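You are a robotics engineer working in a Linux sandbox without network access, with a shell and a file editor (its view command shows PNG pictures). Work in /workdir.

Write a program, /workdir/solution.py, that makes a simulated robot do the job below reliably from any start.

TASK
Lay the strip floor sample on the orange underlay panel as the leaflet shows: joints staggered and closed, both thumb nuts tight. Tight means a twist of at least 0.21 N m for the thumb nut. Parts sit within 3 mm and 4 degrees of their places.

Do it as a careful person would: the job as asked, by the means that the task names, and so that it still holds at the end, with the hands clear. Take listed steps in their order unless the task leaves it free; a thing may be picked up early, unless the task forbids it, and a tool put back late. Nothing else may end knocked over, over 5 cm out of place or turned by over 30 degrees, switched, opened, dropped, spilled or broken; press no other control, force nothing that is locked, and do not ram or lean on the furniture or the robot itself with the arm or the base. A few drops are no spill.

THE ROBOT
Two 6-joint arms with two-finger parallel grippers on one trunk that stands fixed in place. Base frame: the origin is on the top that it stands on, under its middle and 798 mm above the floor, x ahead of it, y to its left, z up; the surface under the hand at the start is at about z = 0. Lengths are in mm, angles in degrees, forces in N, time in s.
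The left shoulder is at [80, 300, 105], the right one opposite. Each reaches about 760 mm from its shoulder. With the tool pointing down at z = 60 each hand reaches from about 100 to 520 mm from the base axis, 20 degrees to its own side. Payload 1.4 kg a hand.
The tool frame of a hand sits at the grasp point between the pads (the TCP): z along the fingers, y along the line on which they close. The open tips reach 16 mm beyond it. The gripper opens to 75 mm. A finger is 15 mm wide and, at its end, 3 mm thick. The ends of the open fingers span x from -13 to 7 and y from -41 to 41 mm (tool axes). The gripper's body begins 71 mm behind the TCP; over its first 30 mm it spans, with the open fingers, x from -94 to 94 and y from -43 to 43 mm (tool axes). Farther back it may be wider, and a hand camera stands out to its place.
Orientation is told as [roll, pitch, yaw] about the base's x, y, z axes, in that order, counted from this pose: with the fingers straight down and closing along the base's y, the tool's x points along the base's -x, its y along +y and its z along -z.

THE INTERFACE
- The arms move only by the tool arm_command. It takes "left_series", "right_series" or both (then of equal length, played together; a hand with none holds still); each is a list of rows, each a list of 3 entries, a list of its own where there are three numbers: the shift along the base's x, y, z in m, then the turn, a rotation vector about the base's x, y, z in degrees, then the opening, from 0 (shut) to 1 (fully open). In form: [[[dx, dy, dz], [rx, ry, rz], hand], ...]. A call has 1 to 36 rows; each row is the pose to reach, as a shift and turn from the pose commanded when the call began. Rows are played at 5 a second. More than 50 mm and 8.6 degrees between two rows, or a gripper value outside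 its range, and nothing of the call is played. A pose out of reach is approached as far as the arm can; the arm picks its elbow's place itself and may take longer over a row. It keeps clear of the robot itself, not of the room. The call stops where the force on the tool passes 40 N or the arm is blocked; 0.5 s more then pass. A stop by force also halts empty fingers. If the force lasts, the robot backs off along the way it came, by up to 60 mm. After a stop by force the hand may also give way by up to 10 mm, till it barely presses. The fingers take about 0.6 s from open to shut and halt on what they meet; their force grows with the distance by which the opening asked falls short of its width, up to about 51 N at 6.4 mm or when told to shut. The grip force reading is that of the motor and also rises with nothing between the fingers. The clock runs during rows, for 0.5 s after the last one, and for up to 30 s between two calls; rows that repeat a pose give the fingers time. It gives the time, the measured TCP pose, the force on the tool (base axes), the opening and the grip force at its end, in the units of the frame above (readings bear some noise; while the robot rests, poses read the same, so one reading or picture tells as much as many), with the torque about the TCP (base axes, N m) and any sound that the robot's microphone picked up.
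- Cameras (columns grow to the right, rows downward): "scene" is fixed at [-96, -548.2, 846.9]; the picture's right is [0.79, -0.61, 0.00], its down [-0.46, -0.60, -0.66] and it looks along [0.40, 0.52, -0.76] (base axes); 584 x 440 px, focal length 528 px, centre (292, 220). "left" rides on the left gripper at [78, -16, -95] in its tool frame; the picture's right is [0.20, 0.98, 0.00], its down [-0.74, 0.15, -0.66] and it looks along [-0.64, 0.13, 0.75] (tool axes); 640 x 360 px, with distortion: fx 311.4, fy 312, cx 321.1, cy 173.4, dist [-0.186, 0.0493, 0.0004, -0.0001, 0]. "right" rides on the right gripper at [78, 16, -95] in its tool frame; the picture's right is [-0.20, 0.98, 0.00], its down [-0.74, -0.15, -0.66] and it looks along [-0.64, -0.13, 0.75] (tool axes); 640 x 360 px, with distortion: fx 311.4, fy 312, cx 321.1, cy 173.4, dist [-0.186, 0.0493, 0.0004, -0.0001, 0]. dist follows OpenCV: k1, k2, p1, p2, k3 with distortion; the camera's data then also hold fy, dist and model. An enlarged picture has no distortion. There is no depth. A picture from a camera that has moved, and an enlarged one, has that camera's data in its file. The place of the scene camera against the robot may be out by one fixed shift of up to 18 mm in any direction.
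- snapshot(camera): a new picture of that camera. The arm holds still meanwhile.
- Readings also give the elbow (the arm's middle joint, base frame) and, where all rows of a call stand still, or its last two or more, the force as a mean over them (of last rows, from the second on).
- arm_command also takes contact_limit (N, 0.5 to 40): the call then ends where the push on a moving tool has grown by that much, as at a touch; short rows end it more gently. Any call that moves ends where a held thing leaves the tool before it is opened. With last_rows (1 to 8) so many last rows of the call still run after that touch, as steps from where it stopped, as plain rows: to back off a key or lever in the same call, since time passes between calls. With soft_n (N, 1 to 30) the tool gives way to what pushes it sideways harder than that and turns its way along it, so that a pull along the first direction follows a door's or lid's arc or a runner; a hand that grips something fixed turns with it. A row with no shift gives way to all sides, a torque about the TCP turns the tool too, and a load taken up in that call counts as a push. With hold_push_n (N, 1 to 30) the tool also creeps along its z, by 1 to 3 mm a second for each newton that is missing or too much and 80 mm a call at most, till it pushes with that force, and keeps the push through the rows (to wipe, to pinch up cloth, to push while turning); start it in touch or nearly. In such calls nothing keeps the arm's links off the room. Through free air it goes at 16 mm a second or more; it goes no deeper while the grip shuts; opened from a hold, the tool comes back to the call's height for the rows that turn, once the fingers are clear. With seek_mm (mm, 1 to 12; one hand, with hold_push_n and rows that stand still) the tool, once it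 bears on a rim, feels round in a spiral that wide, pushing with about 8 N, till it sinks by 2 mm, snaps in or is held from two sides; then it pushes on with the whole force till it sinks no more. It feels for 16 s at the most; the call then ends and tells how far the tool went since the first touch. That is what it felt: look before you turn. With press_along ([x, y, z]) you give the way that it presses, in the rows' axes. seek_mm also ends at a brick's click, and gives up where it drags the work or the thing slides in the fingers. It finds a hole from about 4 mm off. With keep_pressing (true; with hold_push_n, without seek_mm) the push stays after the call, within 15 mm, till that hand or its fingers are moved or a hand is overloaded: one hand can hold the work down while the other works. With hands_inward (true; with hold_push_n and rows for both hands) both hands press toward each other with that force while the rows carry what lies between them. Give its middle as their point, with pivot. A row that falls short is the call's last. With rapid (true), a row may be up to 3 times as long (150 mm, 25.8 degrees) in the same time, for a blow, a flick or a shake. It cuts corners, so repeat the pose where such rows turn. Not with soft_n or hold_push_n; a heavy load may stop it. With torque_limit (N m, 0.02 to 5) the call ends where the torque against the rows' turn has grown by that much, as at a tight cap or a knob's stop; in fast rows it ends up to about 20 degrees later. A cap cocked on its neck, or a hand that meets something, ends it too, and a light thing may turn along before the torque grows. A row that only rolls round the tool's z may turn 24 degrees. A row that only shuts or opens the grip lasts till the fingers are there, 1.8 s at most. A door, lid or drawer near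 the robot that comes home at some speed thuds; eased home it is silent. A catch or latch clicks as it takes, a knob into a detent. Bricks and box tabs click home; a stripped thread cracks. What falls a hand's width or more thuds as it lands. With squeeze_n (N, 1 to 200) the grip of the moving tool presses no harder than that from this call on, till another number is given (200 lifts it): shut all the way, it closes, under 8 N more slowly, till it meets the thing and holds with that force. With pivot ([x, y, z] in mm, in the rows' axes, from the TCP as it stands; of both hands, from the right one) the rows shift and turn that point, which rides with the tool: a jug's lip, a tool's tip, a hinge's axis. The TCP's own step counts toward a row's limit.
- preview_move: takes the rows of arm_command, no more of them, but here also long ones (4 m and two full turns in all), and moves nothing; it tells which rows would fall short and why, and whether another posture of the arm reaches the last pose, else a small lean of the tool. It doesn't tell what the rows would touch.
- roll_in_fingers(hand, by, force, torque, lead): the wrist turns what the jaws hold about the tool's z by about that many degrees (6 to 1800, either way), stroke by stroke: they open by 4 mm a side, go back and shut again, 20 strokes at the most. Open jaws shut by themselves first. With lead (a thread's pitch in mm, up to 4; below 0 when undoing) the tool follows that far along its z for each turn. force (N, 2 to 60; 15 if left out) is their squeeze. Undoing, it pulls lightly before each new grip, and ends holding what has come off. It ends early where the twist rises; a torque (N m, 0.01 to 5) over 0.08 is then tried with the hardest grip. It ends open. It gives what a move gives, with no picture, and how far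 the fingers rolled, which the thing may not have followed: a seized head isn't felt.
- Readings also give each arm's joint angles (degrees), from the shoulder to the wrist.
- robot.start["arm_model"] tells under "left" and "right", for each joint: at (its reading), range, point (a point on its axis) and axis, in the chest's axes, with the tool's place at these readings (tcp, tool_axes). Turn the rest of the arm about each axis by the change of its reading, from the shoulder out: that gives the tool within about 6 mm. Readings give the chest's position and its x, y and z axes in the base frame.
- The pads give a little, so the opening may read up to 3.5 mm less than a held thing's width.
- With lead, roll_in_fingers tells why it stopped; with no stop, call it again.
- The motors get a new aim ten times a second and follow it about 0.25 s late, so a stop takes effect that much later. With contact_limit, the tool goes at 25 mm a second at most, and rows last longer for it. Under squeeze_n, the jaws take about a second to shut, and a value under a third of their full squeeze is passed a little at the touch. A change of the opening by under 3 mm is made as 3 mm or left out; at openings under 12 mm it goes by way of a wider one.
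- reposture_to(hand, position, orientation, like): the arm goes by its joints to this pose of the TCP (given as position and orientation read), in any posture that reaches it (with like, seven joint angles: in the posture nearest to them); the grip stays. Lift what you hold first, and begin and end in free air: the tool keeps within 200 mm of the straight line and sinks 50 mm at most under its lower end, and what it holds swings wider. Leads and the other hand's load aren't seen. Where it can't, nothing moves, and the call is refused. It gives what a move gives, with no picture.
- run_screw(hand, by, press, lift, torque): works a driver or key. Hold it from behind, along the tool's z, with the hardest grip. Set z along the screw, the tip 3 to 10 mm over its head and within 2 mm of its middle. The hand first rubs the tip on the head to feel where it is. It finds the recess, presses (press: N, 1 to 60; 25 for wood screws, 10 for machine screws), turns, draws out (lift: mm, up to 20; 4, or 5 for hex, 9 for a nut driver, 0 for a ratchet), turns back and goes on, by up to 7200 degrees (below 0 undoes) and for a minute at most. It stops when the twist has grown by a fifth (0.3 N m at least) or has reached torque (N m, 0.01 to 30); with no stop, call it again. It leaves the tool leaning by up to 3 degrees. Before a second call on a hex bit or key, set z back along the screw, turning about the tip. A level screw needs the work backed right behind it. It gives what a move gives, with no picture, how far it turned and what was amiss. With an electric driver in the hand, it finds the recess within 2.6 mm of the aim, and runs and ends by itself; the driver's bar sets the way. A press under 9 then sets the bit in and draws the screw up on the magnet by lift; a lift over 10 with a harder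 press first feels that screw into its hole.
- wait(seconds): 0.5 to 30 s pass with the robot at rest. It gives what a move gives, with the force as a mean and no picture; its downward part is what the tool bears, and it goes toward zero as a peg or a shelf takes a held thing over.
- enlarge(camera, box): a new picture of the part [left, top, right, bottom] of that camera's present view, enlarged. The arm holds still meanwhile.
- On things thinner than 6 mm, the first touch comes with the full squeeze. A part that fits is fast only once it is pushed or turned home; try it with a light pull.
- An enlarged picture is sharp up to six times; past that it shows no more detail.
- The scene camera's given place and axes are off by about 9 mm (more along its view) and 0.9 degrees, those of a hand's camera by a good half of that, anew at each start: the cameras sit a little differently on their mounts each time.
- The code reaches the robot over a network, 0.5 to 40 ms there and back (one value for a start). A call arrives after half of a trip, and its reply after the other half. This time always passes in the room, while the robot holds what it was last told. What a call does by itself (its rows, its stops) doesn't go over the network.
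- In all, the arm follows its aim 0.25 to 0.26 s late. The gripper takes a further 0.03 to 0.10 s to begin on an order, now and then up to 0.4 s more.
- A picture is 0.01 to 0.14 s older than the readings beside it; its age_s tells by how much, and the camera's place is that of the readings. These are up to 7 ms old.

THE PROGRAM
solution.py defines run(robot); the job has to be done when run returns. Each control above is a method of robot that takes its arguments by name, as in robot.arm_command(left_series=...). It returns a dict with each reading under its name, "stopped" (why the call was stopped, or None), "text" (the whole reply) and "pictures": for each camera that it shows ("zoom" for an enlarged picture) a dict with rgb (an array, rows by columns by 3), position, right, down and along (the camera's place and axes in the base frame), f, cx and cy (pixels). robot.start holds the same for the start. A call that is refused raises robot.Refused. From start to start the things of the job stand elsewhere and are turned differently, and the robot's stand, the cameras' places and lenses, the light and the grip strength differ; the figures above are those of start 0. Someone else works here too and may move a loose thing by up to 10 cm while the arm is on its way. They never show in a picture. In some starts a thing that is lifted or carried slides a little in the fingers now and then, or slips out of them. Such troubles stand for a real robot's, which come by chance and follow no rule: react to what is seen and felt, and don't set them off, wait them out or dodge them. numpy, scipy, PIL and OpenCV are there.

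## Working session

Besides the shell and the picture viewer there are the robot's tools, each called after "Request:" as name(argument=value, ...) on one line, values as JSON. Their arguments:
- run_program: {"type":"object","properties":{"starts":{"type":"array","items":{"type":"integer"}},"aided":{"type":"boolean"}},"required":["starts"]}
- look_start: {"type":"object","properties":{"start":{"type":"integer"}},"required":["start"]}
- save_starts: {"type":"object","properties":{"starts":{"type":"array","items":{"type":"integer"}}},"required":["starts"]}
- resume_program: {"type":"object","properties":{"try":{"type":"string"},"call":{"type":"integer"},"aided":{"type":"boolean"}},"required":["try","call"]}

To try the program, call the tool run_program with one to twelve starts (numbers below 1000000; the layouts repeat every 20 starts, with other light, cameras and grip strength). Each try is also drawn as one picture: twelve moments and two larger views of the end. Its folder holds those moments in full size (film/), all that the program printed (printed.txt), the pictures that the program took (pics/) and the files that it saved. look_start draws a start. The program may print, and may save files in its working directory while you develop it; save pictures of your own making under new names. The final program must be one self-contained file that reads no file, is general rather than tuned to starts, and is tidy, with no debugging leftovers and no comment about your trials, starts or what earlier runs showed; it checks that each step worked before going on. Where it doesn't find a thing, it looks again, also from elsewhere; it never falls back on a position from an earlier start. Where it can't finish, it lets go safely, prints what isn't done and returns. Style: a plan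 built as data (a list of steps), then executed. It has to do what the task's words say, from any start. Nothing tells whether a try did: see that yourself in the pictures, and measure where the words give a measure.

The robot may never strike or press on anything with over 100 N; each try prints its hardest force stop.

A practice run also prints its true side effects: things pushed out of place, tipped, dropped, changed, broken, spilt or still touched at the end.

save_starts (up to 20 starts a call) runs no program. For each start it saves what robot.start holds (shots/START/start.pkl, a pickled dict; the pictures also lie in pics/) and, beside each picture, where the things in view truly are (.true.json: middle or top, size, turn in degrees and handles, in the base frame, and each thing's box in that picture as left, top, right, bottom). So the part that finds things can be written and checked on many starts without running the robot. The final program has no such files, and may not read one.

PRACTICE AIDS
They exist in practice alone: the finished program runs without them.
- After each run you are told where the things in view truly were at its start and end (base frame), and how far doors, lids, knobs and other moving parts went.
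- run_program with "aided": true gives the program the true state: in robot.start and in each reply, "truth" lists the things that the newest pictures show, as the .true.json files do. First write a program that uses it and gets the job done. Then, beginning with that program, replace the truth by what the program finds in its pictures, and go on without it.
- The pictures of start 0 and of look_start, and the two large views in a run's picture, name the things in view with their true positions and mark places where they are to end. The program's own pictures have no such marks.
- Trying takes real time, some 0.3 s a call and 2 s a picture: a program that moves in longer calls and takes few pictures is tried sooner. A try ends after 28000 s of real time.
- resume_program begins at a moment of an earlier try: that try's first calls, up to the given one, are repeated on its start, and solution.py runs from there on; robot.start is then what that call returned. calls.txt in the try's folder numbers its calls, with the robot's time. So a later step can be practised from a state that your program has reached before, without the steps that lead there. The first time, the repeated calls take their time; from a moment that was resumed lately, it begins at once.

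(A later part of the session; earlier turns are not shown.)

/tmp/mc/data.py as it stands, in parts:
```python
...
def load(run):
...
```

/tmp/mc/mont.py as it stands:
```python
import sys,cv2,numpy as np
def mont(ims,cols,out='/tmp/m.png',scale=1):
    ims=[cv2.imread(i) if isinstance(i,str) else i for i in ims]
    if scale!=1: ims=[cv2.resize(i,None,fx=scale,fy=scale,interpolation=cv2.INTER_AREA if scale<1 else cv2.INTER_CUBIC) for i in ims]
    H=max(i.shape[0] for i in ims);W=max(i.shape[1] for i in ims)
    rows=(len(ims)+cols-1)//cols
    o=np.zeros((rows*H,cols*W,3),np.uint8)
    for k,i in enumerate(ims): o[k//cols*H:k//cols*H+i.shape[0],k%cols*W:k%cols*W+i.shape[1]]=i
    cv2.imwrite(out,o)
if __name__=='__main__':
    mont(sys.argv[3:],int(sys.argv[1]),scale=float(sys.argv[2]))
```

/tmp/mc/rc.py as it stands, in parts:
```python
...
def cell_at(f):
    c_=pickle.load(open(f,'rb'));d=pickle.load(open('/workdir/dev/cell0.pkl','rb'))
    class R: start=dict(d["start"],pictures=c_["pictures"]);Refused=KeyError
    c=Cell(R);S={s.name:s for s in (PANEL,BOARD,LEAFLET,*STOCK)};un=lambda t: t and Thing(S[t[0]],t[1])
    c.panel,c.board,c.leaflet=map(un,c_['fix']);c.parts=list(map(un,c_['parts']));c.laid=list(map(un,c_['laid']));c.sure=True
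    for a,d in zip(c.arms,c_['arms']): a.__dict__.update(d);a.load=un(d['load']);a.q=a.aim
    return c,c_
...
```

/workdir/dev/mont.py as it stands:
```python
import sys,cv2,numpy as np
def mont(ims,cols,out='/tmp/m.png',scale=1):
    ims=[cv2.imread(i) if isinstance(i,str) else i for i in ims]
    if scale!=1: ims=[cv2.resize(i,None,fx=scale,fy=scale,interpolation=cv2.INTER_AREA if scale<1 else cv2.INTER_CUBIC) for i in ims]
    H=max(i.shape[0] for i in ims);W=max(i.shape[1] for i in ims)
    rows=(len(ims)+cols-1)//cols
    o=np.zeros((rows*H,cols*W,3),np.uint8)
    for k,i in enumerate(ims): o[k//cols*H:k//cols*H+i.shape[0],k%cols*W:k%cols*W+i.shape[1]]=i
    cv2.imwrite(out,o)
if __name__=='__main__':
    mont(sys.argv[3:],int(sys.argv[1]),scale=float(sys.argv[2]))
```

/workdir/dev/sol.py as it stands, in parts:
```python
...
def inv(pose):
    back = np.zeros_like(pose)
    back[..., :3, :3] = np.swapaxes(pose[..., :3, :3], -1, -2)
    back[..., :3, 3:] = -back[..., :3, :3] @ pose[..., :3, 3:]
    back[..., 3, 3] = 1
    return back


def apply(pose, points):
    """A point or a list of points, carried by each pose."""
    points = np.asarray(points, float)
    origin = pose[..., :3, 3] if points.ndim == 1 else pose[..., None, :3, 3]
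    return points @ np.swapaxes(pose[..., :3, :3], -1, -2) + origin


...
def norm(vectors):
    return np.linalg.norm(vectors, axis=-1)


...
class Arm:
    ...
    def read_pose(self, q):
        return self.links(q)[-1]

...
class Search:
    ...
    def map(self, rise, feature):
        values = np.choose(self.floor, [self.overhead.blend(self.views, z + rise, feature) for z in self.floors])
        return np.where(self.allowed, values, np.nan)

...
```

```bash
cd /workdir; export OMP_NUM_THREADS=1 OPENBLAS_NUM_THREADS=1; cat > dev/r6.py <<'E'
# camera place in the picture against the last readings
from rc import *
import os,sys
for run in sorted(glob.glob('/workdir/runs/024_*')):
    c,k=cell_at(sorted(glob.glob(run+'/ck_*'))[0])
    M=pickle.load(open(run+'/mot.pkl','rb'));T={int(l.split()[0]):float(l.split()[1]) for l in open(run+'/calls.txt') if l.split()[0].isdigit()}
    S=[int(l.split()[0]) for l in open(run+'/calls.txt') if 'snapshot' in l]
    F=sorted((f for f in glob.glob(run+'/pics/*.json') if '/000_' not in f),key=lambda f:int(os.path.basename(f).split('_')[0]))
    out=[];D={'left':[],'right':[]}
    for n,f in zip(S[-len(F):],F):
        name=os.path.basename(f)[:-5].split('_')[1]
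        if name not in D: continue
        a=c.arms[name=='right'];m=[m for m in M if m['arm']==name and m['clock']<=T[n]+.06][-1]
        p=json.load(open(f));l=apply(inv(a.read_pose(m['q'])),p['position'])
        D[name].append((n,T[n],l,m,p.get('age_s')))
    for name,d in D.items():
        med=np.median([x[2] for x in d],0);e=np.array([norm(x[2]-med) for x in d])
        print(run[-3:],name,med.round(1),np.percentile(e,(50,90,99)).round(2),[(x[0],round(ee,1),int(x[3]['q'][2])) for x,ee in zip(d,e) if ee>.8])
E
cd dev; python3 r6.py; cat /workdir/runs/024_start219/pics/010_*.json; sed -n 1,12p /workdir/runs/024_start219/calls.txt
```

```text
219 left [ 77.7 -16.4 -95. ] [0.38 0.69 0.89] [(8, np.float64(0.9), 90), (26, np.float64(0.8), 62), (165, np.float64(0.9), 86), (1053, np.float64(0.9), 97)]
219 right [ 77.4  15.9 -93.9] [1.12 1.71 1.97] [(31, np.float64(0.9), 103), (33, np.float64(0.9), 89), (35, np.float64(1.2), 94), (37, np.float64(1.3), 53), (39, np.float64(1.0), 53), (43, np.float64(1.8), 69), (47, np.float64(0.8), 70), (49, np.float64(0.8), 118), (51, np.float64(1.3), 125), (53, np.float64(1.4), 65), (61, np.float64(1.7), 99), (63, np.float64(1.3), 79), (66, np.float64(1.4), 78), (68, np.float64(1.6), 64), (70, np.float64(1.5), 79), (92, np.float64(1.2), 116), (102, np.float64(1.4), 107), (104, np.float64(1.3), 91), (106, np.float64(1.8), 102), (118, np.float64(1.1), 77), (128, np.float64(1.1), 104), (131, np.float64(1.3), 118), (133, np.float64(1.8), 112), (135, np.float64(1.5), 121), (143, np.float64(1.7), 82), (149, np.float64(1.9), 87), (159, np.float64(1.5), 71), (183, np.float64(1.0), 68), (185, np.float64(0.9), 95), (223, np.float64(1.2), 94), (231, np.float64(1.0), 108), (254, np.float64(1.5), 74), (256, np.float64(1.2), 96), (258, np.float64(1.0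), 70), (264, np.float64(0.9), 65), (271, np.float64(0.8), 67), (287, np.float64(1.4), 61), (289, np.float64(1.2), 72), (291, np.float64(1.9), 59), (298, np.float64(1.7), 64), (306, np.float64(1.9), 62), (316, np.float64(1.4), 67), (323, np.float64(1.2), 88), (328, np.float64(1.5), 70), (330, np.float64(1.4), 47), (344, np.float64(1.9), 127), (346, np.float64(1.8), 131), (348, np.float64(2.0), 125), (361, np.float64(0.8), 62), (407, np.float64(1.1), 80), (409, np.float64(1.4), 71), (411, np.float64(1.1), 105), (436, np.float64(1.2), 71), (443, np.float64(1.2), 57), (448, np.float64(1.1), 47), (467, np.float64(1.0), 82), (469, np.float64(1.1), 110), (471, np.float64(1.1), 82), (484, np.float64(1.1), 101), (504, np.float64(1.0), 77), (509, np.float64(1.5), 108), (511, np.float64(1.1), 88), (513, np.float64(0.8), 89), (520, np.float64(1.2), 67), (526, np.float64(1.3), 38), (528, np.float64(1.5), 41), (531, np.float64(1.1), 70), (549, np.float64(1.7), 66), (551, np.float64(1.4), 81), (553, np.float64(1.2), 103), (555, np.float64(1.5), 68), (557, np.float64(1.5), 97), (559, np.float64(1.4), 68), (565, np.float64(1.4), 40), (567, np.float64(1.3), 45), (570, np.float64(1.9), 70), (573, np.float64(1.5), 44), (575, np.float64(1.4), 46), (577, np.float64(1.4), 47), (582, np.float64(1.1), 45), (599, np.float64(1.5), 83), (601, np.float64(0.9), 101), (603, np.float64(0.9), 74), (605, np.float64(1.2), 109), (607, np.float64(1.4), 89), (609, np.float64(1.2), 74), (611, np.float64(1.1), 69), (614, np.float64(1.7), 46), (616, np.float64(1.1), 39), (618, np.float64(1.3), 61), (636, np.float64(1.9), 58), (653, np.float64(1.8), 57), (796, np.float64(1.2), 66), (820, np.float64(1.1), 108), (822, np.float64(1.5), 106), (830, np.float64(1.0), 113), (836, np.float64(1.5), 109), (838, np.float64(0.9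), 106), (864, np.float64(1.3), 75), (882, np.float64(1.4), 85), (884, np.float64(1.6), 116), (887, np.float64(1.1), 89), (889, np.float64(1.3), 93), (891, np.float64(1.0), 104), (893, np.float64(1.5), 111), (895, np.float64(1.5), 83), (897, np.float64(2.2), 82), (903, np.float64(1.0), 34), (917, np.float64(1.9), 55), (938, np.float64(1.5), 122), (940, np.float64(1.5), 112), (943, np.float64(1.1), 105), (945, np.float64(1.1), 112), (947, np.float64(0.9), 108), (949, np.float64(0.9), 37), (966, np.float64(2.0), 95), (968, np.float64(1.5), 116), (971, np.float64(1.0), 87), (973, np.float64(0.9), 91), (975, np.float64(1.0), 80), (994, np.float64(1.5), 111), (996, np.float64(1.5), 103), (1001, np.float64(1.0), 106), (1019, np.float64(1.0), 102), (1021, np.float64(1.4), 83), (1023, np.float64(0.9), 90), (1026, np.float64(1.5), 109), (1028, np.float64(1.6), 108), (1036, np.float64(1.6), 104), (1038, np.float64(1.2), 113), (1046, np.float64(1.3), 97), (1048, np.float64(1.7), 117), (1056, np.float64(1.9), 106), (1058, np.float64(1.2), 102), (1075, np.float64(1.1), 102), (1077, np.float64(1.0), 105), (1079, np.float64(1.0), 84), (1081, np.float64(1.7), 111), (1083, np.float64(1.7), 104), (1091, np.float64(1.5), 105), (1101, np.float64(1.3), 100), (1103, np.float64(1.8), 119), (1111, np.float64(1.5), 118), (1113, np.float64(1.3), 110)]
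300 left [ 78. -16. -95.] [0.48 0.72 0.85] [(14, np.float64(0.8), 111), (185, np.float64(0.8), 105), (239, np.float64(0.9), 121), (639, np.float64(0.9), 118), (714, np.float64(0.8), 121)]
300 right [ 78.1  16.2 -93.8] [0.84 2.69 3.09] [(31, np.float64(1.3), 103), (33, np.float64(1.6), 88), (35, np.float64(1.6), 93), (41, np.float64(1.0), 59), (43, np.float64(0.8), 94), (45, np.float64(1.4), 65), (47, np.float64(1.8), 110), (49, np.float64(2.5), 64), (51, np.float64(2.4), 104), (53, np.float64(2.1), 94), (61, np.float64(2.2), 104), (71, np.float64(1.1), 88), (73, np.float64(2.3), 117), (81, np.float64(2.4), 114), (128, np.float64(2.5), 78), (130, np.float64(1.5), 70), (132, np.float64(2.6), 96), (138, np.float64(3.1), 69), (146, np.float64(2.6), 70), (156, np.float64(1.2), 118), (163, np.float64(2.9), 80), (266, np.float64(2.9), 94), (268, np.float64(2.4), 112), (270, np.float64(2.8), 118), (276, np.float64(3.1), 94), (283, np.float64(2.8), 93), (293, np.float64(1.8), 74), (296, np.float64(2.9), 129), (298, np.float64(2.6), 114), (300, np.float64(2.8), 121), (306, np.float64(3.1), 38), (312, np.float64(2.8), 61), (322, np.float64(1.9), 103), (329, np.float64(2.4), 63), (401, np.float64(2.2), 83), (403, np.float64(2.3), 105), (405, np.float64(1.2), 96), (417, np.float64(1.0), 98), (419, np.float64(1.2), 86), (437, np.float64(0.8), 84), (458, np.float64(0.9), 107), (462, np.float64(0.8), 60), (464, np.float64(2.2), 115), (482, np.float64(1.0), 105), (517, np.float64(1.2), 110), (520, np.float64(2.5), 103), (530, np.float64(1.1), 88), (542, np.float64(2.2), 106), (572, np.float64(0.8), 73), (576, np.float64(2.3), 85), (578, np.float64(2.3), 83), (598, np.float64(2.6), 99), (631, np.float64(2.5), 106), (633, np.float64(2.8), 95), (662, np.float64(0.8), 82), (689, np.float64(2.1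), 110), (697, np.float64(2.9), 93), (737, np.float64(1.1), 96), (743, np.float64(2.4), 101), (745, np.float64(2.0), 104), (753, np.float64(0.9), 90)]
301 left [ 77.8 -16.  -94.9] [0.37 0.56 0.67] []
301 right [ 77.8  16.  -94.4] [0.99 1.26 1.5 ] [(31, np.float64(1.0), 103), (39, np.float64(1.0), 54), (41, np.float64(1.2), 60), (43, np.float64(1.0), 59), (45, np.float64(1.1), 99), (49, np.float64(0.9), 94), (53, np.float64(1.1), 87), (63, np.float64(1.0), 99), (66, np.float64(1.4), 46), (68, np.float64(1.1), 39), (74, np.float64(0.9), 56), (80, np.float64(1.1), 90), (87, np.float64(0.9), 80), (105, np.float64(1.4), 77), (108, np.float64(0.9), 131), (112, np.float64(1.3), 124), (126, np.float64(1.0), 84), (139, np.float64(1.0), 63), (141, np.float64(0.9), 89), (149, np.float64(1.0), 77), (155, np.float64(0.9), 83), (165, np.float64(1.1), 95), (172, np.float64(1.0), 98), (179, np.float64(1.2), 89), (212, np.float64(1.1), 93), (249, np.float64(1.1), 57), (251, np.float64(1.2), 51), (253, np.float64(0.9), 46), (262, np.float64(0.8), 116), (270, np.float64(1.3), 120), (280, np.float64(1.3), 117), (283, np.float64(1.0), 123), (285, np.float64(1.2), 120), (287, np.float64(0.9), 126), (303, np.float64(1.1), 55), (305, np.float64(1.0), 66), (314, np.float64(0.9), 92), (319, np.float64(1.0), 109), (329, np.float64(0.9), 123), (362, np.float64(1.3), 92), (397, np.float64(0.8), 107), (399, np.float64(0.9), 141), (401, np.float64(1.2), 103), (409, np.float64(0.9), 91), (415, np.float64(0.9), 114), (417, np.float64(0.9), 117), (419, np.float64(1.1), 118), (423, np.float64(0.9), 104), (425, np.float64(1.6), 130), (430, np.float64(1.0), 68), (439, np.float64(1.1), 91), (447, np.float64(1.0), 97), (449, np.float64(1.0), 97), (451, np.float64(1.1), 96), (457, np.float64(1.5), 97), (468, np.float64(1.3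), 99), (479, np.float64(1.1), 100), (490, np.float64(1.2), 100), (501, np.float64(1.1), 100), (543, np.float64(1.0), 92), (581, np.float64(1.1), 124), (592, np.float64(1.1), 127), (603, np.float64(1.0), 127), (614, np.float64(0.9), 127), (625, np.float64(0.9), 127), (636, np.float64(0.9), 128), (652, np.float64(1.1), 118)]
302 left [ 77.8 -16.2 -95. ] [0.41 0.62 0.74] []
302 right [ 77.7  15.7 -94.2] [1.03 1.57 1.96] [(31, np.float64(0.9), 103), (33, np.float64(0.8), 88), (35, np.float64(1.0), 93), (41, np.float64(1.1), 61), (43, np.float64(1.4), 74), (45, np.float64(1.1), 101), (47, np.float64(1.1), 124), (51, np.float64(0.9), 67), (53, np.float64(1.0), 106), (61, np.float64(1.5), 88), (63, np.float64(1.4), 100), (66, np.float64(1.4), 50), (68, np.float64(0.8), 74), (70, np.float64(1.0), 55), (92, np.float64(0.9), 70), (99, np.float64(1.1), 74), (102, np.float64(0.9), 105), (104, np.float64(1.2), 115), (106, np.float64(1.4), 108), (112, np.float64(1.6), 74), (120, np.float64(1.5), 78), (134, np.float64(1.1), 74), (136, np.float64(1.7), 72), (138, np.float64(0.9), 78), (144, np.float64(1.0), 71), (160, np.float64(1.0), 64), (167, np.float64(1.3), 82), (170, np.float64(0.9), 85), (183, np.float64(2.0), 88), (191, np.float64(1.7), 92), (203, np.float64(0.8), 116), (229, np.float64(0.9), 107), (235, np.float64(0.8), 62), (237, np.float64(1.5), 79), (239, np.float64(1.1), 65), (241, np.float64(1.0), 56), (265, np.float64(1.1), 83), (268, np.float64(1.5), 120), (270, np.float64(1.3), 123), (272, np.float64(1.1), 129), (278, np.float64(1.4), 95), (284, np.float64(1.1), 93), (293, np.float64(1.1), 118), (296, np.float64(1.4), 67), (298, np.float64(0.9), 57), (300, np.float64(1.0), 55), (306, np.float64(1.1), 76), (310, np.float64(1.2), 91), (320, np.float64(1.2), 118), (355, np.float64(1.6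), 103), (362, np.float64(1.5), 82), (386, np.float64(1.6), 68), (388, np.float64(1.4), 69), (390, np.float64(1.4), 57), (397, np.float64(1.4), 66), (403, np.float64(1.5), 55), (405, np.float64(1.1), 57), (407, np.float64(1.3), 57), (412, np.float64(1.0), 73), (414, np.float64(1.2), 74), (417, np.float64(1.1), 88), (421, np.float64(1.6), 55), (428, np.float64(1.4), 105), (434, np.float64(1.6), 113), (436, np.float64(1.9), 116), (438, np.float64(1.6), 116), (442, np.float64(1.0), 116), (444, np.float64(1.4), 101), (497, np.float64(1.0), 87), (503, np.float64(1.1), 106), (505, np.float64(1.4), 102), (518, np.float64(0.9), 102), (540, np.float64(0.9), 102), (551, np.float64(0.8), 103), (562, np.float64(0.8), 103), (585, np.float64(1.3), 56), (587, np.float64(1.3), 49), (589, np.float64(1.8), 48), (607, np.float64(1.7), 119), (611, np.float64(0.8), 116), (621, np.float64(0.8), 119), (623, np.float64(2.0), 119), (629, np.float64(0.9), 121), (652, np.float64(1.2), 98), (657, np.float64(1.2), 124), (659, np.float64(1.4), 110), (661, np.float64(0.9), 118), (694, np.float64(0.9), 120), (733, np.float64(1.4), 116)]
303 left [ 77.9 -16.1 -95. ] [0.45 0.59 0.75] [(181, np.float64(0.8), 105)]
303 right [ 77.7  17.  -94.6] [1.15 2.27 2.61] [(31, np.float64(1.9), 103), (33, np.float64(1.8), 88), (35, np.float64(1.9), 93), (37, np.float64(2.2), 54), (39, np.float64(2.3), 52), (41, np.float64(2.6), 61), (43, np.float64(2.1), 61), (45, np.float64(2.0), 110), (51, np.float64(1.3), 112), (53, np.float64(1.2), 119), (61, np.float64(1.3), 102), (63, np.float64(2.3), 90), (97, np.float64(1.5), 107), (101, np.float64(2.0), 122), (107, np.float64(1.0), 47), (127, np.float64(1.9), 69), (130, np.float64(2.3), 94), (132, np.float64(2.3), 99), (134, np.float64(1.9), 83), (146, np.float64(0.9), 97),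 (157, np.float64(2.2), 99), (218, np.float64(1.8), 80), (220, np.float64(2.3), 100), (222, np.float64(1.9), 112), (224, np.float64(2.6), 63), (226, np.float64(0.8), 109), (301, np.float64(0.8), 39), (308, np.float64(1.0), 58), (324, np.float64(2.2), 115), (326, np.float64(1.9), 99), (328, np.float64(2.1), 107), (334, np.float64(1.0), 81), (338, np.float64(1.0), 83), (348, np.float64(2.2), 103), (472, np.float64(2.3), 116), (474, np.float64(2.1), 108), (476, np.float64(1.9), 125), (482, np.float64(1.1), 56), (487, np.float64(1.0), 63), (489, np.float64(1.0), 66), (492, np.float64(1.1), 64), (498, np.float64(1.0), 65), (500, np.float64(1.0), 68), (502, np.float64(0.8), 70), (506, np.float64(0.9), 64), (511, np.float64(2.0), 106), (513, np.float64(2.0), 89), (515, np.float64(2.0), 90), (521, np.float64(0.8), 83), (532, np.float64(2.2), 85)]
304 left [ 77.9 -16.1 -95.1] [0.42 0.59 0.81] [(524, np.float64(1.0), 52)]
304 right [ 78.   16.  -94.6] [1.5  1.75 2.05] [(31, np.float64(1.9), 103), (33, np.float64(1.7), 89), (35, np.float64(1.6), 94), (37, np.float64(1.7), 55), (39, np.float64(1.7), 55), (41, np.float64(1.4), 60), (43, np.float64(1.2), 88), (45, np.float64(1.3), 116), (47, np.float64(1.4), 58), (49, np.float64(1.6), 54), (51, np.float64(1.5), 70), (53, np.float64(1.7), 118), (61, np.float64(1.7), 95), (63, np.float64(2.0), 101), (66, np.float64(1.5), 42), (68, np.float64(1.7), 90), (70, np.float64(1.6), 51), (78, np.float64(1.3), 83), (85, np.float64(1.7), 90), (98, np.float64(1.5), 57), (101, np.float64(1.6), 111), (103, np.float64(1.7), 111), (105, np.float64(1.3), 124), (111, np.float64(1.3), 82), (116, np.float64(1.1), 96), (127, np.float64(1.6), 77), (130, np.float64(1.5), 136), (132, np.float64(1.7), 128), (134, np.float64(1.8), 137), (140, np.float64(1.3), 53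), (147, np.float64(1.0), 50), (241, np.float64(1.5), 86), (243, np.float64(1.6), 86), (245, np.float64(1.5), 93), (247, np.float64(2.0), 74), (249, np.float64(1.7), 107), (257, np.float64(1.6), 72), (315, np.float64(1.9), 135), (317, np.float64(1.7), 91), (319, np.float64(1.5), 114), (325, np.float64(1.2), 57), (330, np.float64(1.1), 64), (333, np.float64(1.4), 53), (341, np.float64(1.0), 52), (344, np.float64(1.0), 48), (352, np.float64(1.1), 55), (355, np.float64(1.5), 52), (372, np.float64(1.8), 91), (374, np.float64(1.6), 113), (376, np.float64(2.1), 57), (378, np.float64(1.5), 107), (380, np.float64(1.5), 108), (382, np.float64(1.5), 60), (390, np.float64(1.3), 53), (393, np.float64(1.4), 62), (401, np.float64(1.1), 59), (412, np.float64(1.5), 58), (415, np.float64(1.5), 52), (417, np.float64(1.8), 69), (419, np.float64(1.4), 43), (425, np.float64(1.4), 54), (537, np.float64(1.6), 111), (539, np.float64(1.3), 101), (541, np.float64(1.0), 130), (547, np.float64(1.4), 80), (550, np.float64(1.1), 61), (552, np.float64(1.1), 63), (554, np.float64(1.4), 65), (558, np.float64(1.5), 61), (560, np.float64(1.7), 51), (735, np.float64(1.2), 76), (737, np.float64(1.5), 81), (739, np.float64(1.2), 72), (746, np.float64(1.1), 46), (757, np.float64(1.5), 55), (759, np.float64(1.5), 57), (761, np.float64(1.5), 62)]
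305 left [ 78.  -16.1 -95.1] [0.49 0.66 0.77] []
305 right [ 77.8  16.4 -94.3] [1.55 2.06 2.26] [(31, np.float64(1.8), 103), (33, np.float64(2.1), 88), (35, np.float64(1.8), 93), (37, np.float64(2.3), 53), (39, np.float64(1.8), 50), (41, np.float64(2.3), 59), (43, np.float64(2.1), 70), (45, np.float64(2.2), 107), (47, np.float64(1.9), 65), (49, np.float64(1.8), 99), (51, np.float64(1.6), 108), (53, np.float64(1.3), 106), (61, np.float64(1.2), 99), (63, np.float64(1.3), 70), (66, np.float64(1.6), 110), (68, np.float64(1.2), 80), (70, np.float64(1.8), 84), (91, np.float64(1.4), 107), (93, np.float64(2.1), 89), (95, np.float64(1.8), 56), (98, np.float64(1.8), 124), (100, np.float64(1.3), 105), (102, np.float64(1.4), 90), (104, np.float64(1.1), 58), (106, np.float64(1.1), 64), (114, np.float64(1.3), 97), (120, np.float64(1.2), 88), (130, np.float64(1.6), 89), (133, np.float64(1.3), 113), (135, np.float64(0.9), 91), (137, np.float64(1.3), 103), (143, np.float64(1.2), 96), (150, np.float64(1.3), 91), (160, np.float64(2.0), 104), (163, np.float64(1.6), 133), (165, np.float64(1.0), 112), (167, np.float64(1.2), 121), (173, np.float64(1.1), 79), (180, np.float64(0.9), 85), (191, np.float64(2.1), 108), (194, np.float64(1.7), 109), (196, np.float64(1.5), 122), (198, np.float64(2.0), 89), (204, np.float64(1.1), 101), (211, np.float64(1.3), 100), (221, np.float64(1.8), 110), (264, np.float64(1.4), 71), (266, np.float64(1.4), 108), (268, np.float64(1.2), 78), (275, np.float64(1.2), 113), (280, np.float64(1.4), 115), (290, np.float64(1.7), 91), (293, np.float64(1.7), 129), (295, np.float64(2.2), 123), (297, np.float64(1.7), 124), (304, np.float64(1.4), 96), (350, np.float64(1.9), 61), (352, np.float64(1.7), 58), (354, np.float64(1.4), 43), (361, np.float64(1.3), 116), (367, np.float64(1.1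), 128), (376, np.float64(1.6), 106), (383, np.float64(2.2), 117), (427, np.float64(1.7), 112), (429, np.float64(2.0), 92), (431, np.float64(1.9), 83), (433, np.float64(2.1), 70), (435, np.float64(1.9), 78), (437, np.float64(2.2), 110), (439, np.float64(1.8), 87), (442, np.float64(1.7), 96), (444, np.float64(1.8), 107), (446, np.float64(1.7), 55), (452, np.float64(1.7), 121), (458, np.float64(1.9), 128), (460, np.float64(1.8), 131), (462, np.float64(1.7), 131), (466, np.float64(2.0), 132), (468, np.float64(1.5), 91), (474, np.float64(1.6), 108), (476, np.float64(1.9), 98), (479, np.float64(1.2), 64), (481, np.float64(1.3), 51), (483, np.float64(1.8), 58), (489, np.float64(1.2), 99), (498, np.float64(0.9), 102), (500, np.float64(1.2), 103), (502, np.float64(2.0), 103), (508, np.float64(1.2), 107), (519, np.float64(1.4), 108), (530, np.float64(1.0), 109), (541, np.float64(1.2), 110), (552, np.float64(1.2), 110), (563, np.float64(1.2), 110), (582, np.float64(1.2), 107), (620, np.float64(1.2), 129), (631, np.float64(1.0), 131), (642, np.float64(1.0), 132), (653, np.float64(1.3), 132), (664, np.float64(1.2), 132), (681, np.float64(1.0), 124)]
306 left [ 77.8 -16.1 -94.9] [0.34 0.59 0.73] []
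306 right [ 72.8  14.9 -88.6] [0.86 1.13 1.39] [(31, np.float64(1.0), 103), (39, np.float64(0.8), 52), (41, np.float64(0.9), 60), (45, np.float64(1.0), 65), (51, np.float64(0.9), 115), (66, np.float64(1.0), 66), (68, np.float64(1.1), 44), (77, np.float64(0.9), 74), (94, np.float64(1.3), 81), (101, np.float64(1.1), 114), (104, np.float64(1.0), 87), (106, np.float64(1.0), 94), (108, np.float64(1.0), 90), (121, np.float64(0.9), 71), (130, np.float64(1.1), 113), (135, np.float64(1.2), 115), (158, np.float64(1.3), 71), (167, np.float64(0.9), 89), (197, np.float64(1.0), 124), (248, np.float64(1.1), 125), (250, np.float64(1.1), 113), (258, np.float64(0.8), 95), (279, np.float64(0.8), 66), (353, np.float64(1.1), 79), (355, np.float64(1.1), 54), (357, np.float64(1.0), 55), (366, np.float64(0.9), 105), (373, np.float64(0.9), 107), (384, np.float64(1.1), 85), (408, np.float64(1.4), 79), (410, np.float64(1.0), 82), (420, np.float64(1.3), 71), (454, np.float64(0.9), 77), (458, np.float64(0.9), 83), (462, np.float64(0.8), 106), (464, np.float64(0.9), 76), (471, np.float64(0.9), 61), (477, np.float64(1.1), 109), (483, np.float64(1.0), 117), (485, np.float64(1.0), 119), (487, np.float64(1.4), 119), (491, np.float64(1.1), 107), (493, np.float64(0.9), 82), (499, np.float64(0.9), 93), (501, np.float64(1.3), 101), (504, np.float64(1.0), 33), (517, np.float64(1.3), 83), (527, np.float64(1.0), 86), (529, np.float64(1.0), 87), (537, np.float64(0.9), 87), (581, np.float64(0.9), 89), (592, np.float64(0.9), 89), (610, np.float64(1.1), 77), (643, np.float64(0.8), 117), (665, np.float64(0.9), 119), (687, np.float64(1.1), 119)]
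307 left [ 77.8 -16.2 -95. ] [0.36 0.57 0.66] []
307 right [ 77.6  15.7 -94.2] [0.81 1.27 1.78] [(31, np.float64(0.8), 103), (33, np.float64(0.9), 89), (41, np.float64(0.8), 60), (43, np.float64(1.2), 88), (45, np.float64(0.9), 120), (47, np.float64(1.2), 107), (53, np.float64(1.0), 66), (61, np.float64(1.2), 118), (63, np.float64(1.1), 95), (107, np.float64(1.3), 94), (109, np.float64(1.5), 105), (111, np.float64(0.9), 118), (138, np.float64(1.3), 70), (140, np.float64(1.0), 92), (164, np.float64(1.2), 66), (230, np.float64(1.0), 116), (232, np.float64(1.0), 113), (234, np.float64(0.9), 119), (257, np.float64(1.3), 77), (285, np.float64(1.1), 67), (287, np.float64(0.8), 69), (292, np.float64(1.2), 99), (294, np.float64(1.1), 113), (323, np.float64(1.3), 93), (325, np.float64(1.1), 83), (358, np.float64(0.9), 90), (362, np.float64(1.0), 90), (367, np.float64(1.2), 102), (395, np.float64(1.0), 83), (397, np.float64(1.1), 96), (411, np.float64(1.0), 127), (417, np.float64(1.5), 117), (425, np.float64(1.1), 121), (429, np.float64(1.2), 122), (452, np.float64(1.1), 92), (548, np.float64(1.1), 71), (552, np.float64(1.4), 57), (558, np.float64(0.9), 100), (572, np.float64(1.2), 88), (574, np.float64(1.1), 76), (733, np.float64(1.8), 112), (806, np.float64(1.8), 106)]
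308 left [ 77.8 -16.1 -94.9] [0.38 0.66 0.81] [(58, np.float64(0.8), 68)]
308 right [ 77.9  15.6 -94.3] [0.95 1.53 1.74] [(31, np.float64(1.3), 103), (33, np.float64(1.1), 88), (35, np.float64(1.0), 94), (37, np.float64(1.1), 53), (39, np.float64(1.2), 53), (41, np.float64(1.4), 61), (43, np.float64(1.4), 108), (45, np.float64(1.1), 99), (49, np.float64(0.8), 124), (51, np.float64(0.8), 65), (66, np.float64(1.2), 98), (94, np.float64(1.5), 115), (97, np.float64(1.1), 104), (99, np.float64(1.5), 101), (101, np.float64(1.5), 106), (107, np.float64(1.5), 78), (114, np.float64(1.5), 82), (125, np.float64(1.3), 108), (132, np.float64(1.7), 102), (137, np.float64(0.8), 75), (145, np.float64(0.8), 66), (159, np.float64(1.3), 128), (167, np.float64(1.4), 86), (170, np.float64(1.3), 67), (182, np.float64(1.9), 90), (190, np.float64(1.4), 93), (201, np.float64(1.3), 118), (232, np.float64(1.2), 87), (262, np.float64(1.3), 96), (265, np.float64(0.9), 138), (267, np.float64(1.1), 131), (275, np.float64(1.5), 115), (311, np.float64(1.6), 90), (343, np.float64(1.0), 92), (348, np.float64(1.3), 44), (350, np.float64(1.1), 49), (386, np.float64(1.7), 113), (388, np.float64(1.3), 80), (390, np.float64(0.9), 69), (402, np.float64(0.8), 53), (407, np.float64(1.1), 76), (417, np.float64(0.9), 59), (424, np.float64(0.8), 63), (427, np.float64(1.2), 81), (429, np.float64(1.2), 83), (431, np.float64(1.5), 45), (438, np.float64(1.5), 107), (444, np.float64(1.3), 114), (446, np.float64(1.6), 117), (448, np.float64(1.6), 118), (453, np.float64(1.7), 91), (455, np.float64(1.6), 108), (459, np.float64(1.2), 91), (461, np.float64(1.1), 101), (463, np.float64(0.9), 84), (469, np.float64(1.0), 95), (475, np.float64(1.1), 99), (477, np.float64(1.0), 100), (479, np.float64(1.3), 101), (483, np.float64(1.0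), 96), (493, np.float64(0.8), 101), (495, np.float64(1.7), 102), (501, np.float64(1.2), 99), (523, np.float64(1.0), 100), (534, np.float64(1.0), 100), (545, np.float64(1.0), 101), (556, np.float64(1.2), 101), (568, np.float64(1.2), 93), (597, np.float64(0.9), 109), (617, np.float64(0.8), 121), (656, np.float64(0.9), 124)]
310 left [ 77.9 -16.1 -95.1] [0.4  0.6  0.83] [(349, np.float64(0.8), 89), (375, np.float64(0.9), 55)]
310 right [ 77.4  16.6 -94.4] [1.29 2.05 2.22] [(31, np.float64(1.8), 102), (33, np.float64(2.0), 89), (35, np.float64(1.5), 94), (37, np.float64(2.1), 57), (39, np.float64(2.2), 52), (41, np.float64(2.0), 60), (43, np.float64(2.0), 87), (45, np.float64(1.8), 59), (47, np.float64(1.8), 109), (49, np.float64(1.2), 104), (51, np.float64(1.1), 68), (53, np.float64(1.1), 119), (61, np.float64(1.3), 88), (63, np.float64(1.5), 102), (105, np.float64(1.0), 100), (107, np.float64(1.1), 93), (115, np.float64(1.1), 61), (134, np.float64(2.0), 129), (141, np.float64(2.1), 120), (146, np.float64(1.1), 76), (148, np.float64(1.0), 97), (170, np.float64(1.3), 82), (172, np.float64(1.8), 122), (175, np.float64(1.8), 97), (177, np.float64(1.8), 72), (179, np.float64(2.0), 63), (181, np.float64(1.1), 99), (183, np.float64(0.9), 56), (185, np.float64(0.9), 65), (191, np.float64(1.0), 46), (198, np.float64(1.1), 55), (210, np.float64(2.0), 78), (299, np.float64(1.0), 95), (301, np.float64(0.9), 98), (326, np.float64(1.9), 117), (442, np.float64(1.9), 110), (444, np.float64(1.9), 109), (446, np.float64(1.6), 98), (452, np.float64(0.8), 128), (460, np.float64(2.0), 133), (462, np.float64(1.5), 126), (464, np.float64(1.8), 123), (470, np.float64(0.8), 48), (478, np.float64(1.0), 91), (484, np.float64(1.7), 66), (486, np.float64(1.6), 84), (489, np.float64(2.3), 105), (491,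 np.float64(2.1), 116), (493, np.float64(2.2), 104), (510, np.float64(0.9), 59), (512, np.float64(0.9), 61), (514, np.float64(1.9), 61)]
312 left [ 77.9 -16.2 -94.9] [0.43 0.61 0.75] [(942, np.float64(0.8), 95)]
312 right [ 77.7  15.6 -94.1] [0.86 1.67 1.95] [(31, np.float64(1.3), 102), (33, np.float64(1.0), 89), (35, np.float64(1.1), 93), (37, np.float64(1.1), 53), (39, np.float64(0.9), 53), (41, np.float64(1.4), 60), (43, np.float64(1.4), 65), (45, np.float64(1.7), 120), (47, np.float64(1.7), 67), (138, np.float64(1.5), 85), (140, np.float64(1.9), 93), (142, np.float64(1.5), 79), (148, np.float64(0.9), 56), (162, np.float64(1.2), 76), (230, np.float64(1.5), 63), (237, np.float64(1.4), 80), (240, np.float64(1.7), 120), (242, np.float64(1.5), 123), (244, np.float64(1.3), 128), (250, np.float64(0.9), 104), (301, np.float64(1.9), 71), (303, np.float64(1.7), 51), (305, np.float64(1.7), 49), (324, np.float64(1.1), 120), (330, np.float64(0.9), 70), (337, np.float64(1.1), 53), (348, np.float64(1.6), 63), (485, np.float64(1.6), 86), (487, np.float64(1.9), 95), (490, np.float64(1.5), 121), (492, np.float64(1.8), 99), (494, np.float64(2.0), 114), (500, np.float64(1.0), 102), (560, np.float64(0.8), 97), (562, np.float64(1.0), 79), (586, np.float64(1.0), 47), (605, np.float64(1.0), 45), (611, np.float64(0.9), 52), (887, np.float64(1.0), 47), (889, np.float64(1.5), 58), (898, np.float64(1.2), 104), (923, np.float64(1.6), 95), (925, np.float64(1.3), 86), (954, np.float64(1.6), 103), (956, np.float64(1.3), 110), (972, np.float64(1.6), 86), (974, np.float64(1.5), 96), (976, np.float64(1.1), 90), (980, np.float64(0.8), 102), (996, np.float64(0.9), 108), (1001, np.float64(1.3), 122), (1003, np.float64(1.3), 98), (1005, np.float64(1.2), 65), (1021, np.float64(1.7), 104), (1023, np.float64(1.7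), 89), (1025, np.float64(1.7), 112), (1056, np.float64(1.4), 95), (1058, np.float64(1.6), 104), (1074, np.float64(1.4), 92), (1076, np.float64(1.1), 70), (1078, np.float64(1.3), 114), (1081, np.float64(0.8), 96)]
{"position": [247.5, 208.7, 464.3], "right": [0.3062, -0.8446, 0.4392], "down": [-0.9315, -0.3608, -0.0445], "along": [0.1961, -0.3955, -0.8973], "f": 311.4, "cx": 321.1, "cy": 173.4, "fy": 312.0, "dist": [-0.186, 0.0493, 0.0004, -0.0001, 0], "model": "radial", "age_s": 0.016}1 1.6 s arm_command
2 2.9 s reposture_to
3 4.4 s arm_command
4 5.8 s reposture_to
5 11.1 s arm_command
6 11.1 s snapshot
7 13.7 s arm_command
8 13.8 s snapshot
9 20.9 s arm_command
10 21.0 s snapshot
11 22.8 s arm_command
12 22.8 s snapshot
```

```bash
cd /workdir; dev/lg 219 '   (glide|settle)|stroke|.*\] nut' | sed -n '/STEP threshold/,$p' | cut -c1-150 | head -70
```

```text
STEP threshold bar
move threshold bar right 13.8 False [43.31 0. 23.38 -55.62 0. 171.19]
[97] inspect threshold bar s0.75 e[0.63 0.88] n320 [-1.34 -1.49 0.14 0.89 0.58 -0.44] [0.77 0.76 0.55] t 1026.9
move threshold bar right 13.8 False [43.31 0. 23.38 -55.62 0. 171.19]
[98] last threshold bar s0.89 e[0.33 0.78] n84 [1.12 1. 0.88 0.29 -0.03 0.35] 0.71 t 1029.8
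width 48.5 54.2
sighting 0.93 [-50. 25. 14.]
[99] panel panel s0.89 e[0.33 0.91] n70 [-0.22 -1.23 -0. -0.2 -0.03 -0.05] t 1043.0
[100] held threshold bar s0.76 e[0.33 0.33] n44 [-0.86 0.02 0.26 0.28 -0.33 -0.08] t 1043.0
lean -3.0
TRUE threshold bar [-1.3 -95. 59. ] 0.0 3 panel [447.0, -167.0] 89.0
[101] held threshold bar s0.75 e[0.33 0.33] n44 [-0.1 0.16 0.15 0.46 0.04 -0.04] t 1059.3
on pins at [-1.19 -0.56 28.31 0.1 -0.12 -0.31]
TRUE threshold bar [-1.3 -95. 59. ] 0.0 4 panel [447.0, -167.0] 89.0
sighting 0.92 [-50. 25. 14.]
[102] panel panel s0.43 e[0.33 0.68] n68 [-0.31 0.5 -0.1 -0.02 -0.01 0.35] t 1062.8
TROUBLE threshold bar the panel isn't where it was
[103] refind panel s0.75 e[0.78 0.85] n1090 [-0.84 -0.27 -1.12 -0.17 0.11 0.2 ] t 1106.0
sighting 0.92 [-50. 25. 14.]
[104] panel panel s0.84 e[0.33 0.9 ] n77 [1.26 -0.84 0.1 -0.16 0.02 -0.1 ] t 1113.7
[105] held threshold bar s0.79 e[0.33 0.33] n44 [-0.3 0.14 0.1 0.53 -0.14 -0.11] t 1113.7
lean -3.0
TRUE threshold bar [-0.3 -96. 60. ] 0.0 4 panel [447.0, -167.0] 89.0
[106] held threshold bar s0.75 e[0.33 0.33] n44 [0.24 0.08 0.01 0.16 0.19 0.03] t 1129.5
on pins at [0.84 -0.52 28.36 -0.64 -0.06 -0.12]
TRUE threshold bar [0.7 -97. 59. ] 0.0 5 panel [447.0, -167.0] 89.0
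sighting 0.92 [-50. 25. 14.]
[107] panel panel s0.85 e[0.33 0.91] n75 [0.6 0.16 -0. -0.06 -0.02 -0.03] t 1133.0
[108] held threshold bar s0.76 e[0.33 0.33] n44 [-0.17 0.17 0.05 0.52 0. -0.06] t 1133.0
TRUE threshold bar [-1.3 -99. 55. ] 0.0 5 panel [447.0, -167.0] 89.0
[109] held threshold bar s0.75 e[0.33 0.33] n44 [-0.08 0.2 -0.01 0.72 -0.25 -0.07] t 1141.2
on pins at [-0.48 -2.13 17.58 0.5 -0.2 -0.25]
TRUE threshold bar [-0.3 -99. 48. ] 0.0 5 panel [447.0, -167.0] 89.0
TRUE threshold bar [0.7 -100. 48. ] 0.0 5 panel [447.0, -167.0] 89.0
[110] panel panel s0.65 e[0.71 0.67] n138 [-0.55 -16.99 -2.48 -0.31 -0.45 0.24] t 1148.9
TROUBLE threshold bar the panel isn't where it was
[111] refind panel s0.74 e[0.75 0.77] n932 [-0.34 -0.07 -0.98 -0.12 -0.1 -0.2 ] t 1187.7
[112] panel panel s0.86 e[0.88 0.73] n111 [-0.17 -0.35 0.83 -0.03 0.04 -0.07] t 1190.4
[113] panel panel s0.71 e[0.92 0.88] n111 [0.16 0.17 0.87 -0.19 0.09 -0.01] t 1192.1
[114] laid threshold bar s0.80 e[0.75 0.86] n308 [0.51 -0.64 -0.14 0.34 -0.03 0.13] t 1192.1
laid at [0.51 -0.64 -0.14 0.34 -0.03 0.13]
TRUE threshold bar [0.8 -101. 32. ] 0.0 0 panel [447.0, -167.0] 89.0
CHECKPOINT call 612 left thumb nut t 1193.2
STEP left thumb nut
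move thumb nut right 9.3 False [1.31 4.9 20.56 -32.85 -25.2 -101.09]
[115] inspect thumb nut s0.54 e[0.33 0.33] n108 [-2.56 -0.86 0.88 -2.38 1.84 0.22] [0.54 0.55 0.42 0.4 0.41] t 1206.8
move thumb nut right 9.5 False [0. 5.07 20.56 -28.19 -28.19 -86.76]
[116] last thumb nut s0.90 e[0.33 0.33] n50 [1.13 -0.33 0.9 0.31 -0.64 0.01] 0.9 t 1211.7
width 28.5 54.4
sighting 1.05 [25. 25. 14.]
[117] stud stud s0.57 e[0.55 0.5 ] n16 [-3.85 0.04 0.02 0. -0. -0. ] t 1221.3
[118] held thumb nut s0.92 e[0.33 0.33] n37 [-0.16 0.54 1.03 1.18 -1.13 -0. ] t 1221.3
TRUE thumb nut [-92.2 -101.6 57. ] -155.0 1 panel [447.0, -167.0] 89.0
TRUE thumb nut [-93.2 -104.6 57. ] -155.0 1 panel [447.0, -167.0] 89.0
first turn 105.0 [11. 44. 58. 63. -32. 49.] [-4.1, -1.5, -2.7] [-1.35 0.46 0.73 0.34 0.58 -104.85]
TRUE thumb nut [-93.2 -103.6 57. ] -260.0 1 panel [447.0, -167.0] 89.0
sighting 1.08 [25. 25. 14.]
[119] stud stud s0.56 e[0.64 0.57] n31 [2.26 -0.19 0.05 0. -0. -0. ] t 1254.3
[120] held thumb nut s0.91 e[0.33 0.33] n37 [0.12 0.82 0.24 -0.28 0.2 0. ] t 1254.3
TRUE thumb nut [-89.5 -101.2 55. ] -144.0 0 panel [447.0, -168.0] 88.0
TRUE thumb nut [-89.5 -101.2 55. ] -144.0 0 panel [447.0, -168.0] 88.0
first turn 105.0 [11. 44. 58. 64. -31. 49.] [3.9, -0.2, 1.2] [-1.01 1.66 0.16 0.83 -0.67 -105.45]
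TRUE thumb nut [-89.5 -101.2 55. ] -249.0 0 panel [447.0, -168.0] 88.0
 STOP right 1545.2 stopped in row 5 (right hand): the torque grew by the amount asked; the commanded pose is now the measured one
tighten 24.1 [0.04, -0.13, 0.19] 26.6
tighten 27.1 [-0.09, 0.0, 0.32] 26.6
tighten 30.1 [0.02, 0.04, 0.42] 26.6
tighten 33.1 [0.01, -0.01, 0.47] 26.6
tighten 34.1 [0.04, 0.03, 0.49] 26.6
TRUE thumb nut [-90.3 -99.6 48. ] -172.0 0 panel [448.0, -169.0] 89.0
```

```bash
cd /workdir; export OMP_NUM_THREADS=1 OPENBLAS_NUM_THREADS=1; dev/lg 219 '   (glide|settle)|stroke|.*\] nut|TRUE|tighten' | sed -n '/STEP right thumb/,$p' | cut -c1-130 | head -30; cat > dev/r7.py <<'E'
from rc import *
import sys
run='/workdir/runs/024_start219'
c,k=cell_at(sorted(glob.glob(run+'/ck_*'))[0]);M=pickle.load(open(run+'/mot.pkl','rb'))
for t in map(float,sys.argv[1:]):
    m=[m for m in M if m['clock']<=t+.1][-1];i=[j for j,x in enumerate(M) if x is m][0];p=[x for x in M[:i] if x['arm']==m['arm']][-1]
    R=np.r_[[p['rows'][-1]],m['rows']];print(t,m['arm'],'dur',round(m['clock']-M[i-1]['clock'],1),'rows',len(m['rows']),'q-aim',(m['q']-R[-1]).round(1),'q',m['q'].round());print(np.diff(R,axis=0)[-6:].round())
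E
cd dev; python3 r7.py 1062.8 1148.9 1133
```

```text
STEP right thumb nut
move thumb nut left 15.8 True [3.99 -1.07 20.86 42.81 -5.64 159.78]
[134] inspect thumb nut s0.84 e[0.33 0.33] n106 [2.11 -1.76 1.67 -1.8 1.34 1.14] [0.79 0.79 0.8 0.38 0.4 ] t 1563.6
move thumb nut left 15.6 True [3.58 -2.07 20.86 39. -10.45 145.55]
[135] last thumb nut s0.92 e[0.33 0.33] n51 [0.35 -0.29 -0.29 0.19 -0.06 0.11] 0.92 t 1567.5
width 27.8 54.2
[136] held thumb nut s0.90 e[0.33 0.33] n34 [-1.55 -0.03 1.43 -0.12 -0.28 0. ] t 1587.4
move thumb nut right 14.1 True [-0.03 0.04 20.14 -3.14 -5.44 -59.94]
[137] inspect thumb nut s0.69 e[0.33 0.33] n117 [0.66 0.34 0.31 0. 0.22 -149.61] [0.7 0.71] t 1610.6
move thumb nut right 14.1 True [-0. -0.05 20.14 4.71 -4.71 89.91]
[138] last thumb nut s0.75 e[0.33 0.33] n58 [0.77 -0.64 0.06 0.08 -0.04 -0. ] 0.75 t 1615.5
width 27.8 53.8
[139] held thumb nut s0.89 e[0.33 0.33] n35 [-0.59 0.6 -0.05 -0.14 0.26 0. ] t 1623.3
move thumb nut right 14.1 False [-0. -5.95 20.07 32.85 -32.85 85.58]
[140] inspect thumb nut s0.64 e[0.33 0.33] n117 [0.11 -0.78 0.01 -0.1 0.64 0.98] [0.7 0.71] t 1638.6
move thumb nut right 14.0 False [-0. -5.95 20.07 32.85 -32.85 85.58]
[141] last thumb nut s0.91 e[0.33 0.33] n53 [-0.07 0.06 -0.5 0.35 -0.32 0.04] 0.91 t 1643.3
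width 27.0 54.0
sighting 1.15 [25. 25. 14.]
[142] stud stud s0.44 e[0.43 0.39] n31 [0.72 2.02 0.11 0. -0. 0. ] t 1656.1
TROUBLE right thumb nut the stud isn't where it was
 STOP right 1689.3 stopped in row 6 (right hand): the held thing left the tool; the commanded pose is now the measured one
TROUBLE right thumb nut the thumb nut slipped out of the fingers
[143] refind panel s0.68 e[0.78 0.66] n1019 [-1.35 -0.44 0.39 -0.03 -0.17 -0.33] t 1730.9
move thumb nut right 14.7 False [5.95 -0. 20.07 64.51 -0. 168.04]
[144] inspect thumb nut s0.65 e[0.33 0.33] n101 [0.12 2.02 2.25 1.04 -2.36 -0.43] [0.71 0.75 0.68 0.46 0.46] t 1740.6
move thumb nut right 14.8 False [5.95 -0. 22.57 64.51 -0. 168.04]
[145] last thumb nut s0.92 e[0.33 0.33] n41 [0.03 -0.56 0.1 -0.15 -0.36 -0.06] 0.92 t 1745.0
width 26.6 54.3
sighting 1.14 [25. 25. 14.]
1062.8 right dur 2.3 rows 8 q-aim [-0.1 -0.5  1.1 -0.2  0.6 -0.1] q [  9.  42.  70.  63.  35. 100.]
[[ 2. -8. 15. -7. -0.  2.]
 [ 2. -7. 12. -6. -0.  2.]
 [ 0.  0.  0.  0.  0.  0.]
 [ 0.  1.  6. -6. -0.  0.]
 [ 0.  0.  0.  0.  0.  0.]
 [ 0.  0.  0.  0.  0.  0.]]
1148.9 right dur 2.1 rows 7 q-aim [ 0.4 -0.3  1.6 -1.1 -0.4  0.7] q [-1. 41. 46. 81. 36. 92.]
[[ 0.  0.  0.  0.  0.  0.]
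 [-2. -6.  3.  0.  0. -1.]
 [-2. -6.  3.  0.  0. -1.]
 [-2. -6.  3.  0.  0. -1.]
 [ 0.  0.  0.  0.  0.  0.]
 [ 0.  0.  0.  0.  0.  0.]]
1133.0 right dur 2.2 rows 8 q-aim [ 0.3 -0.3  0.8  0.1 -0.3  0.2] q [ 10.  42.  71.  63.  34. 100.]
[[ 2. -6. 11. -5. -0.  2.]
 [ 2. -6. 10. -4. -0.  2.]
 [ 0.  0.  0.  0.  0.  0.]
 [ 0.  1.  6. -6. -0.  0.]
 [ 0.  0.  0.  0.  0.  0.]
 [ 0.  0.  0.  0.  0.  0.]]
```

```bash
cd /workdir/runs/024_start219; python3 ../../dev/mont.py 2 0.8 n102_panel.jpg n110_panel.jpg n142_stud.jpg n117_stud.jpg
```

```text
(no output)
```

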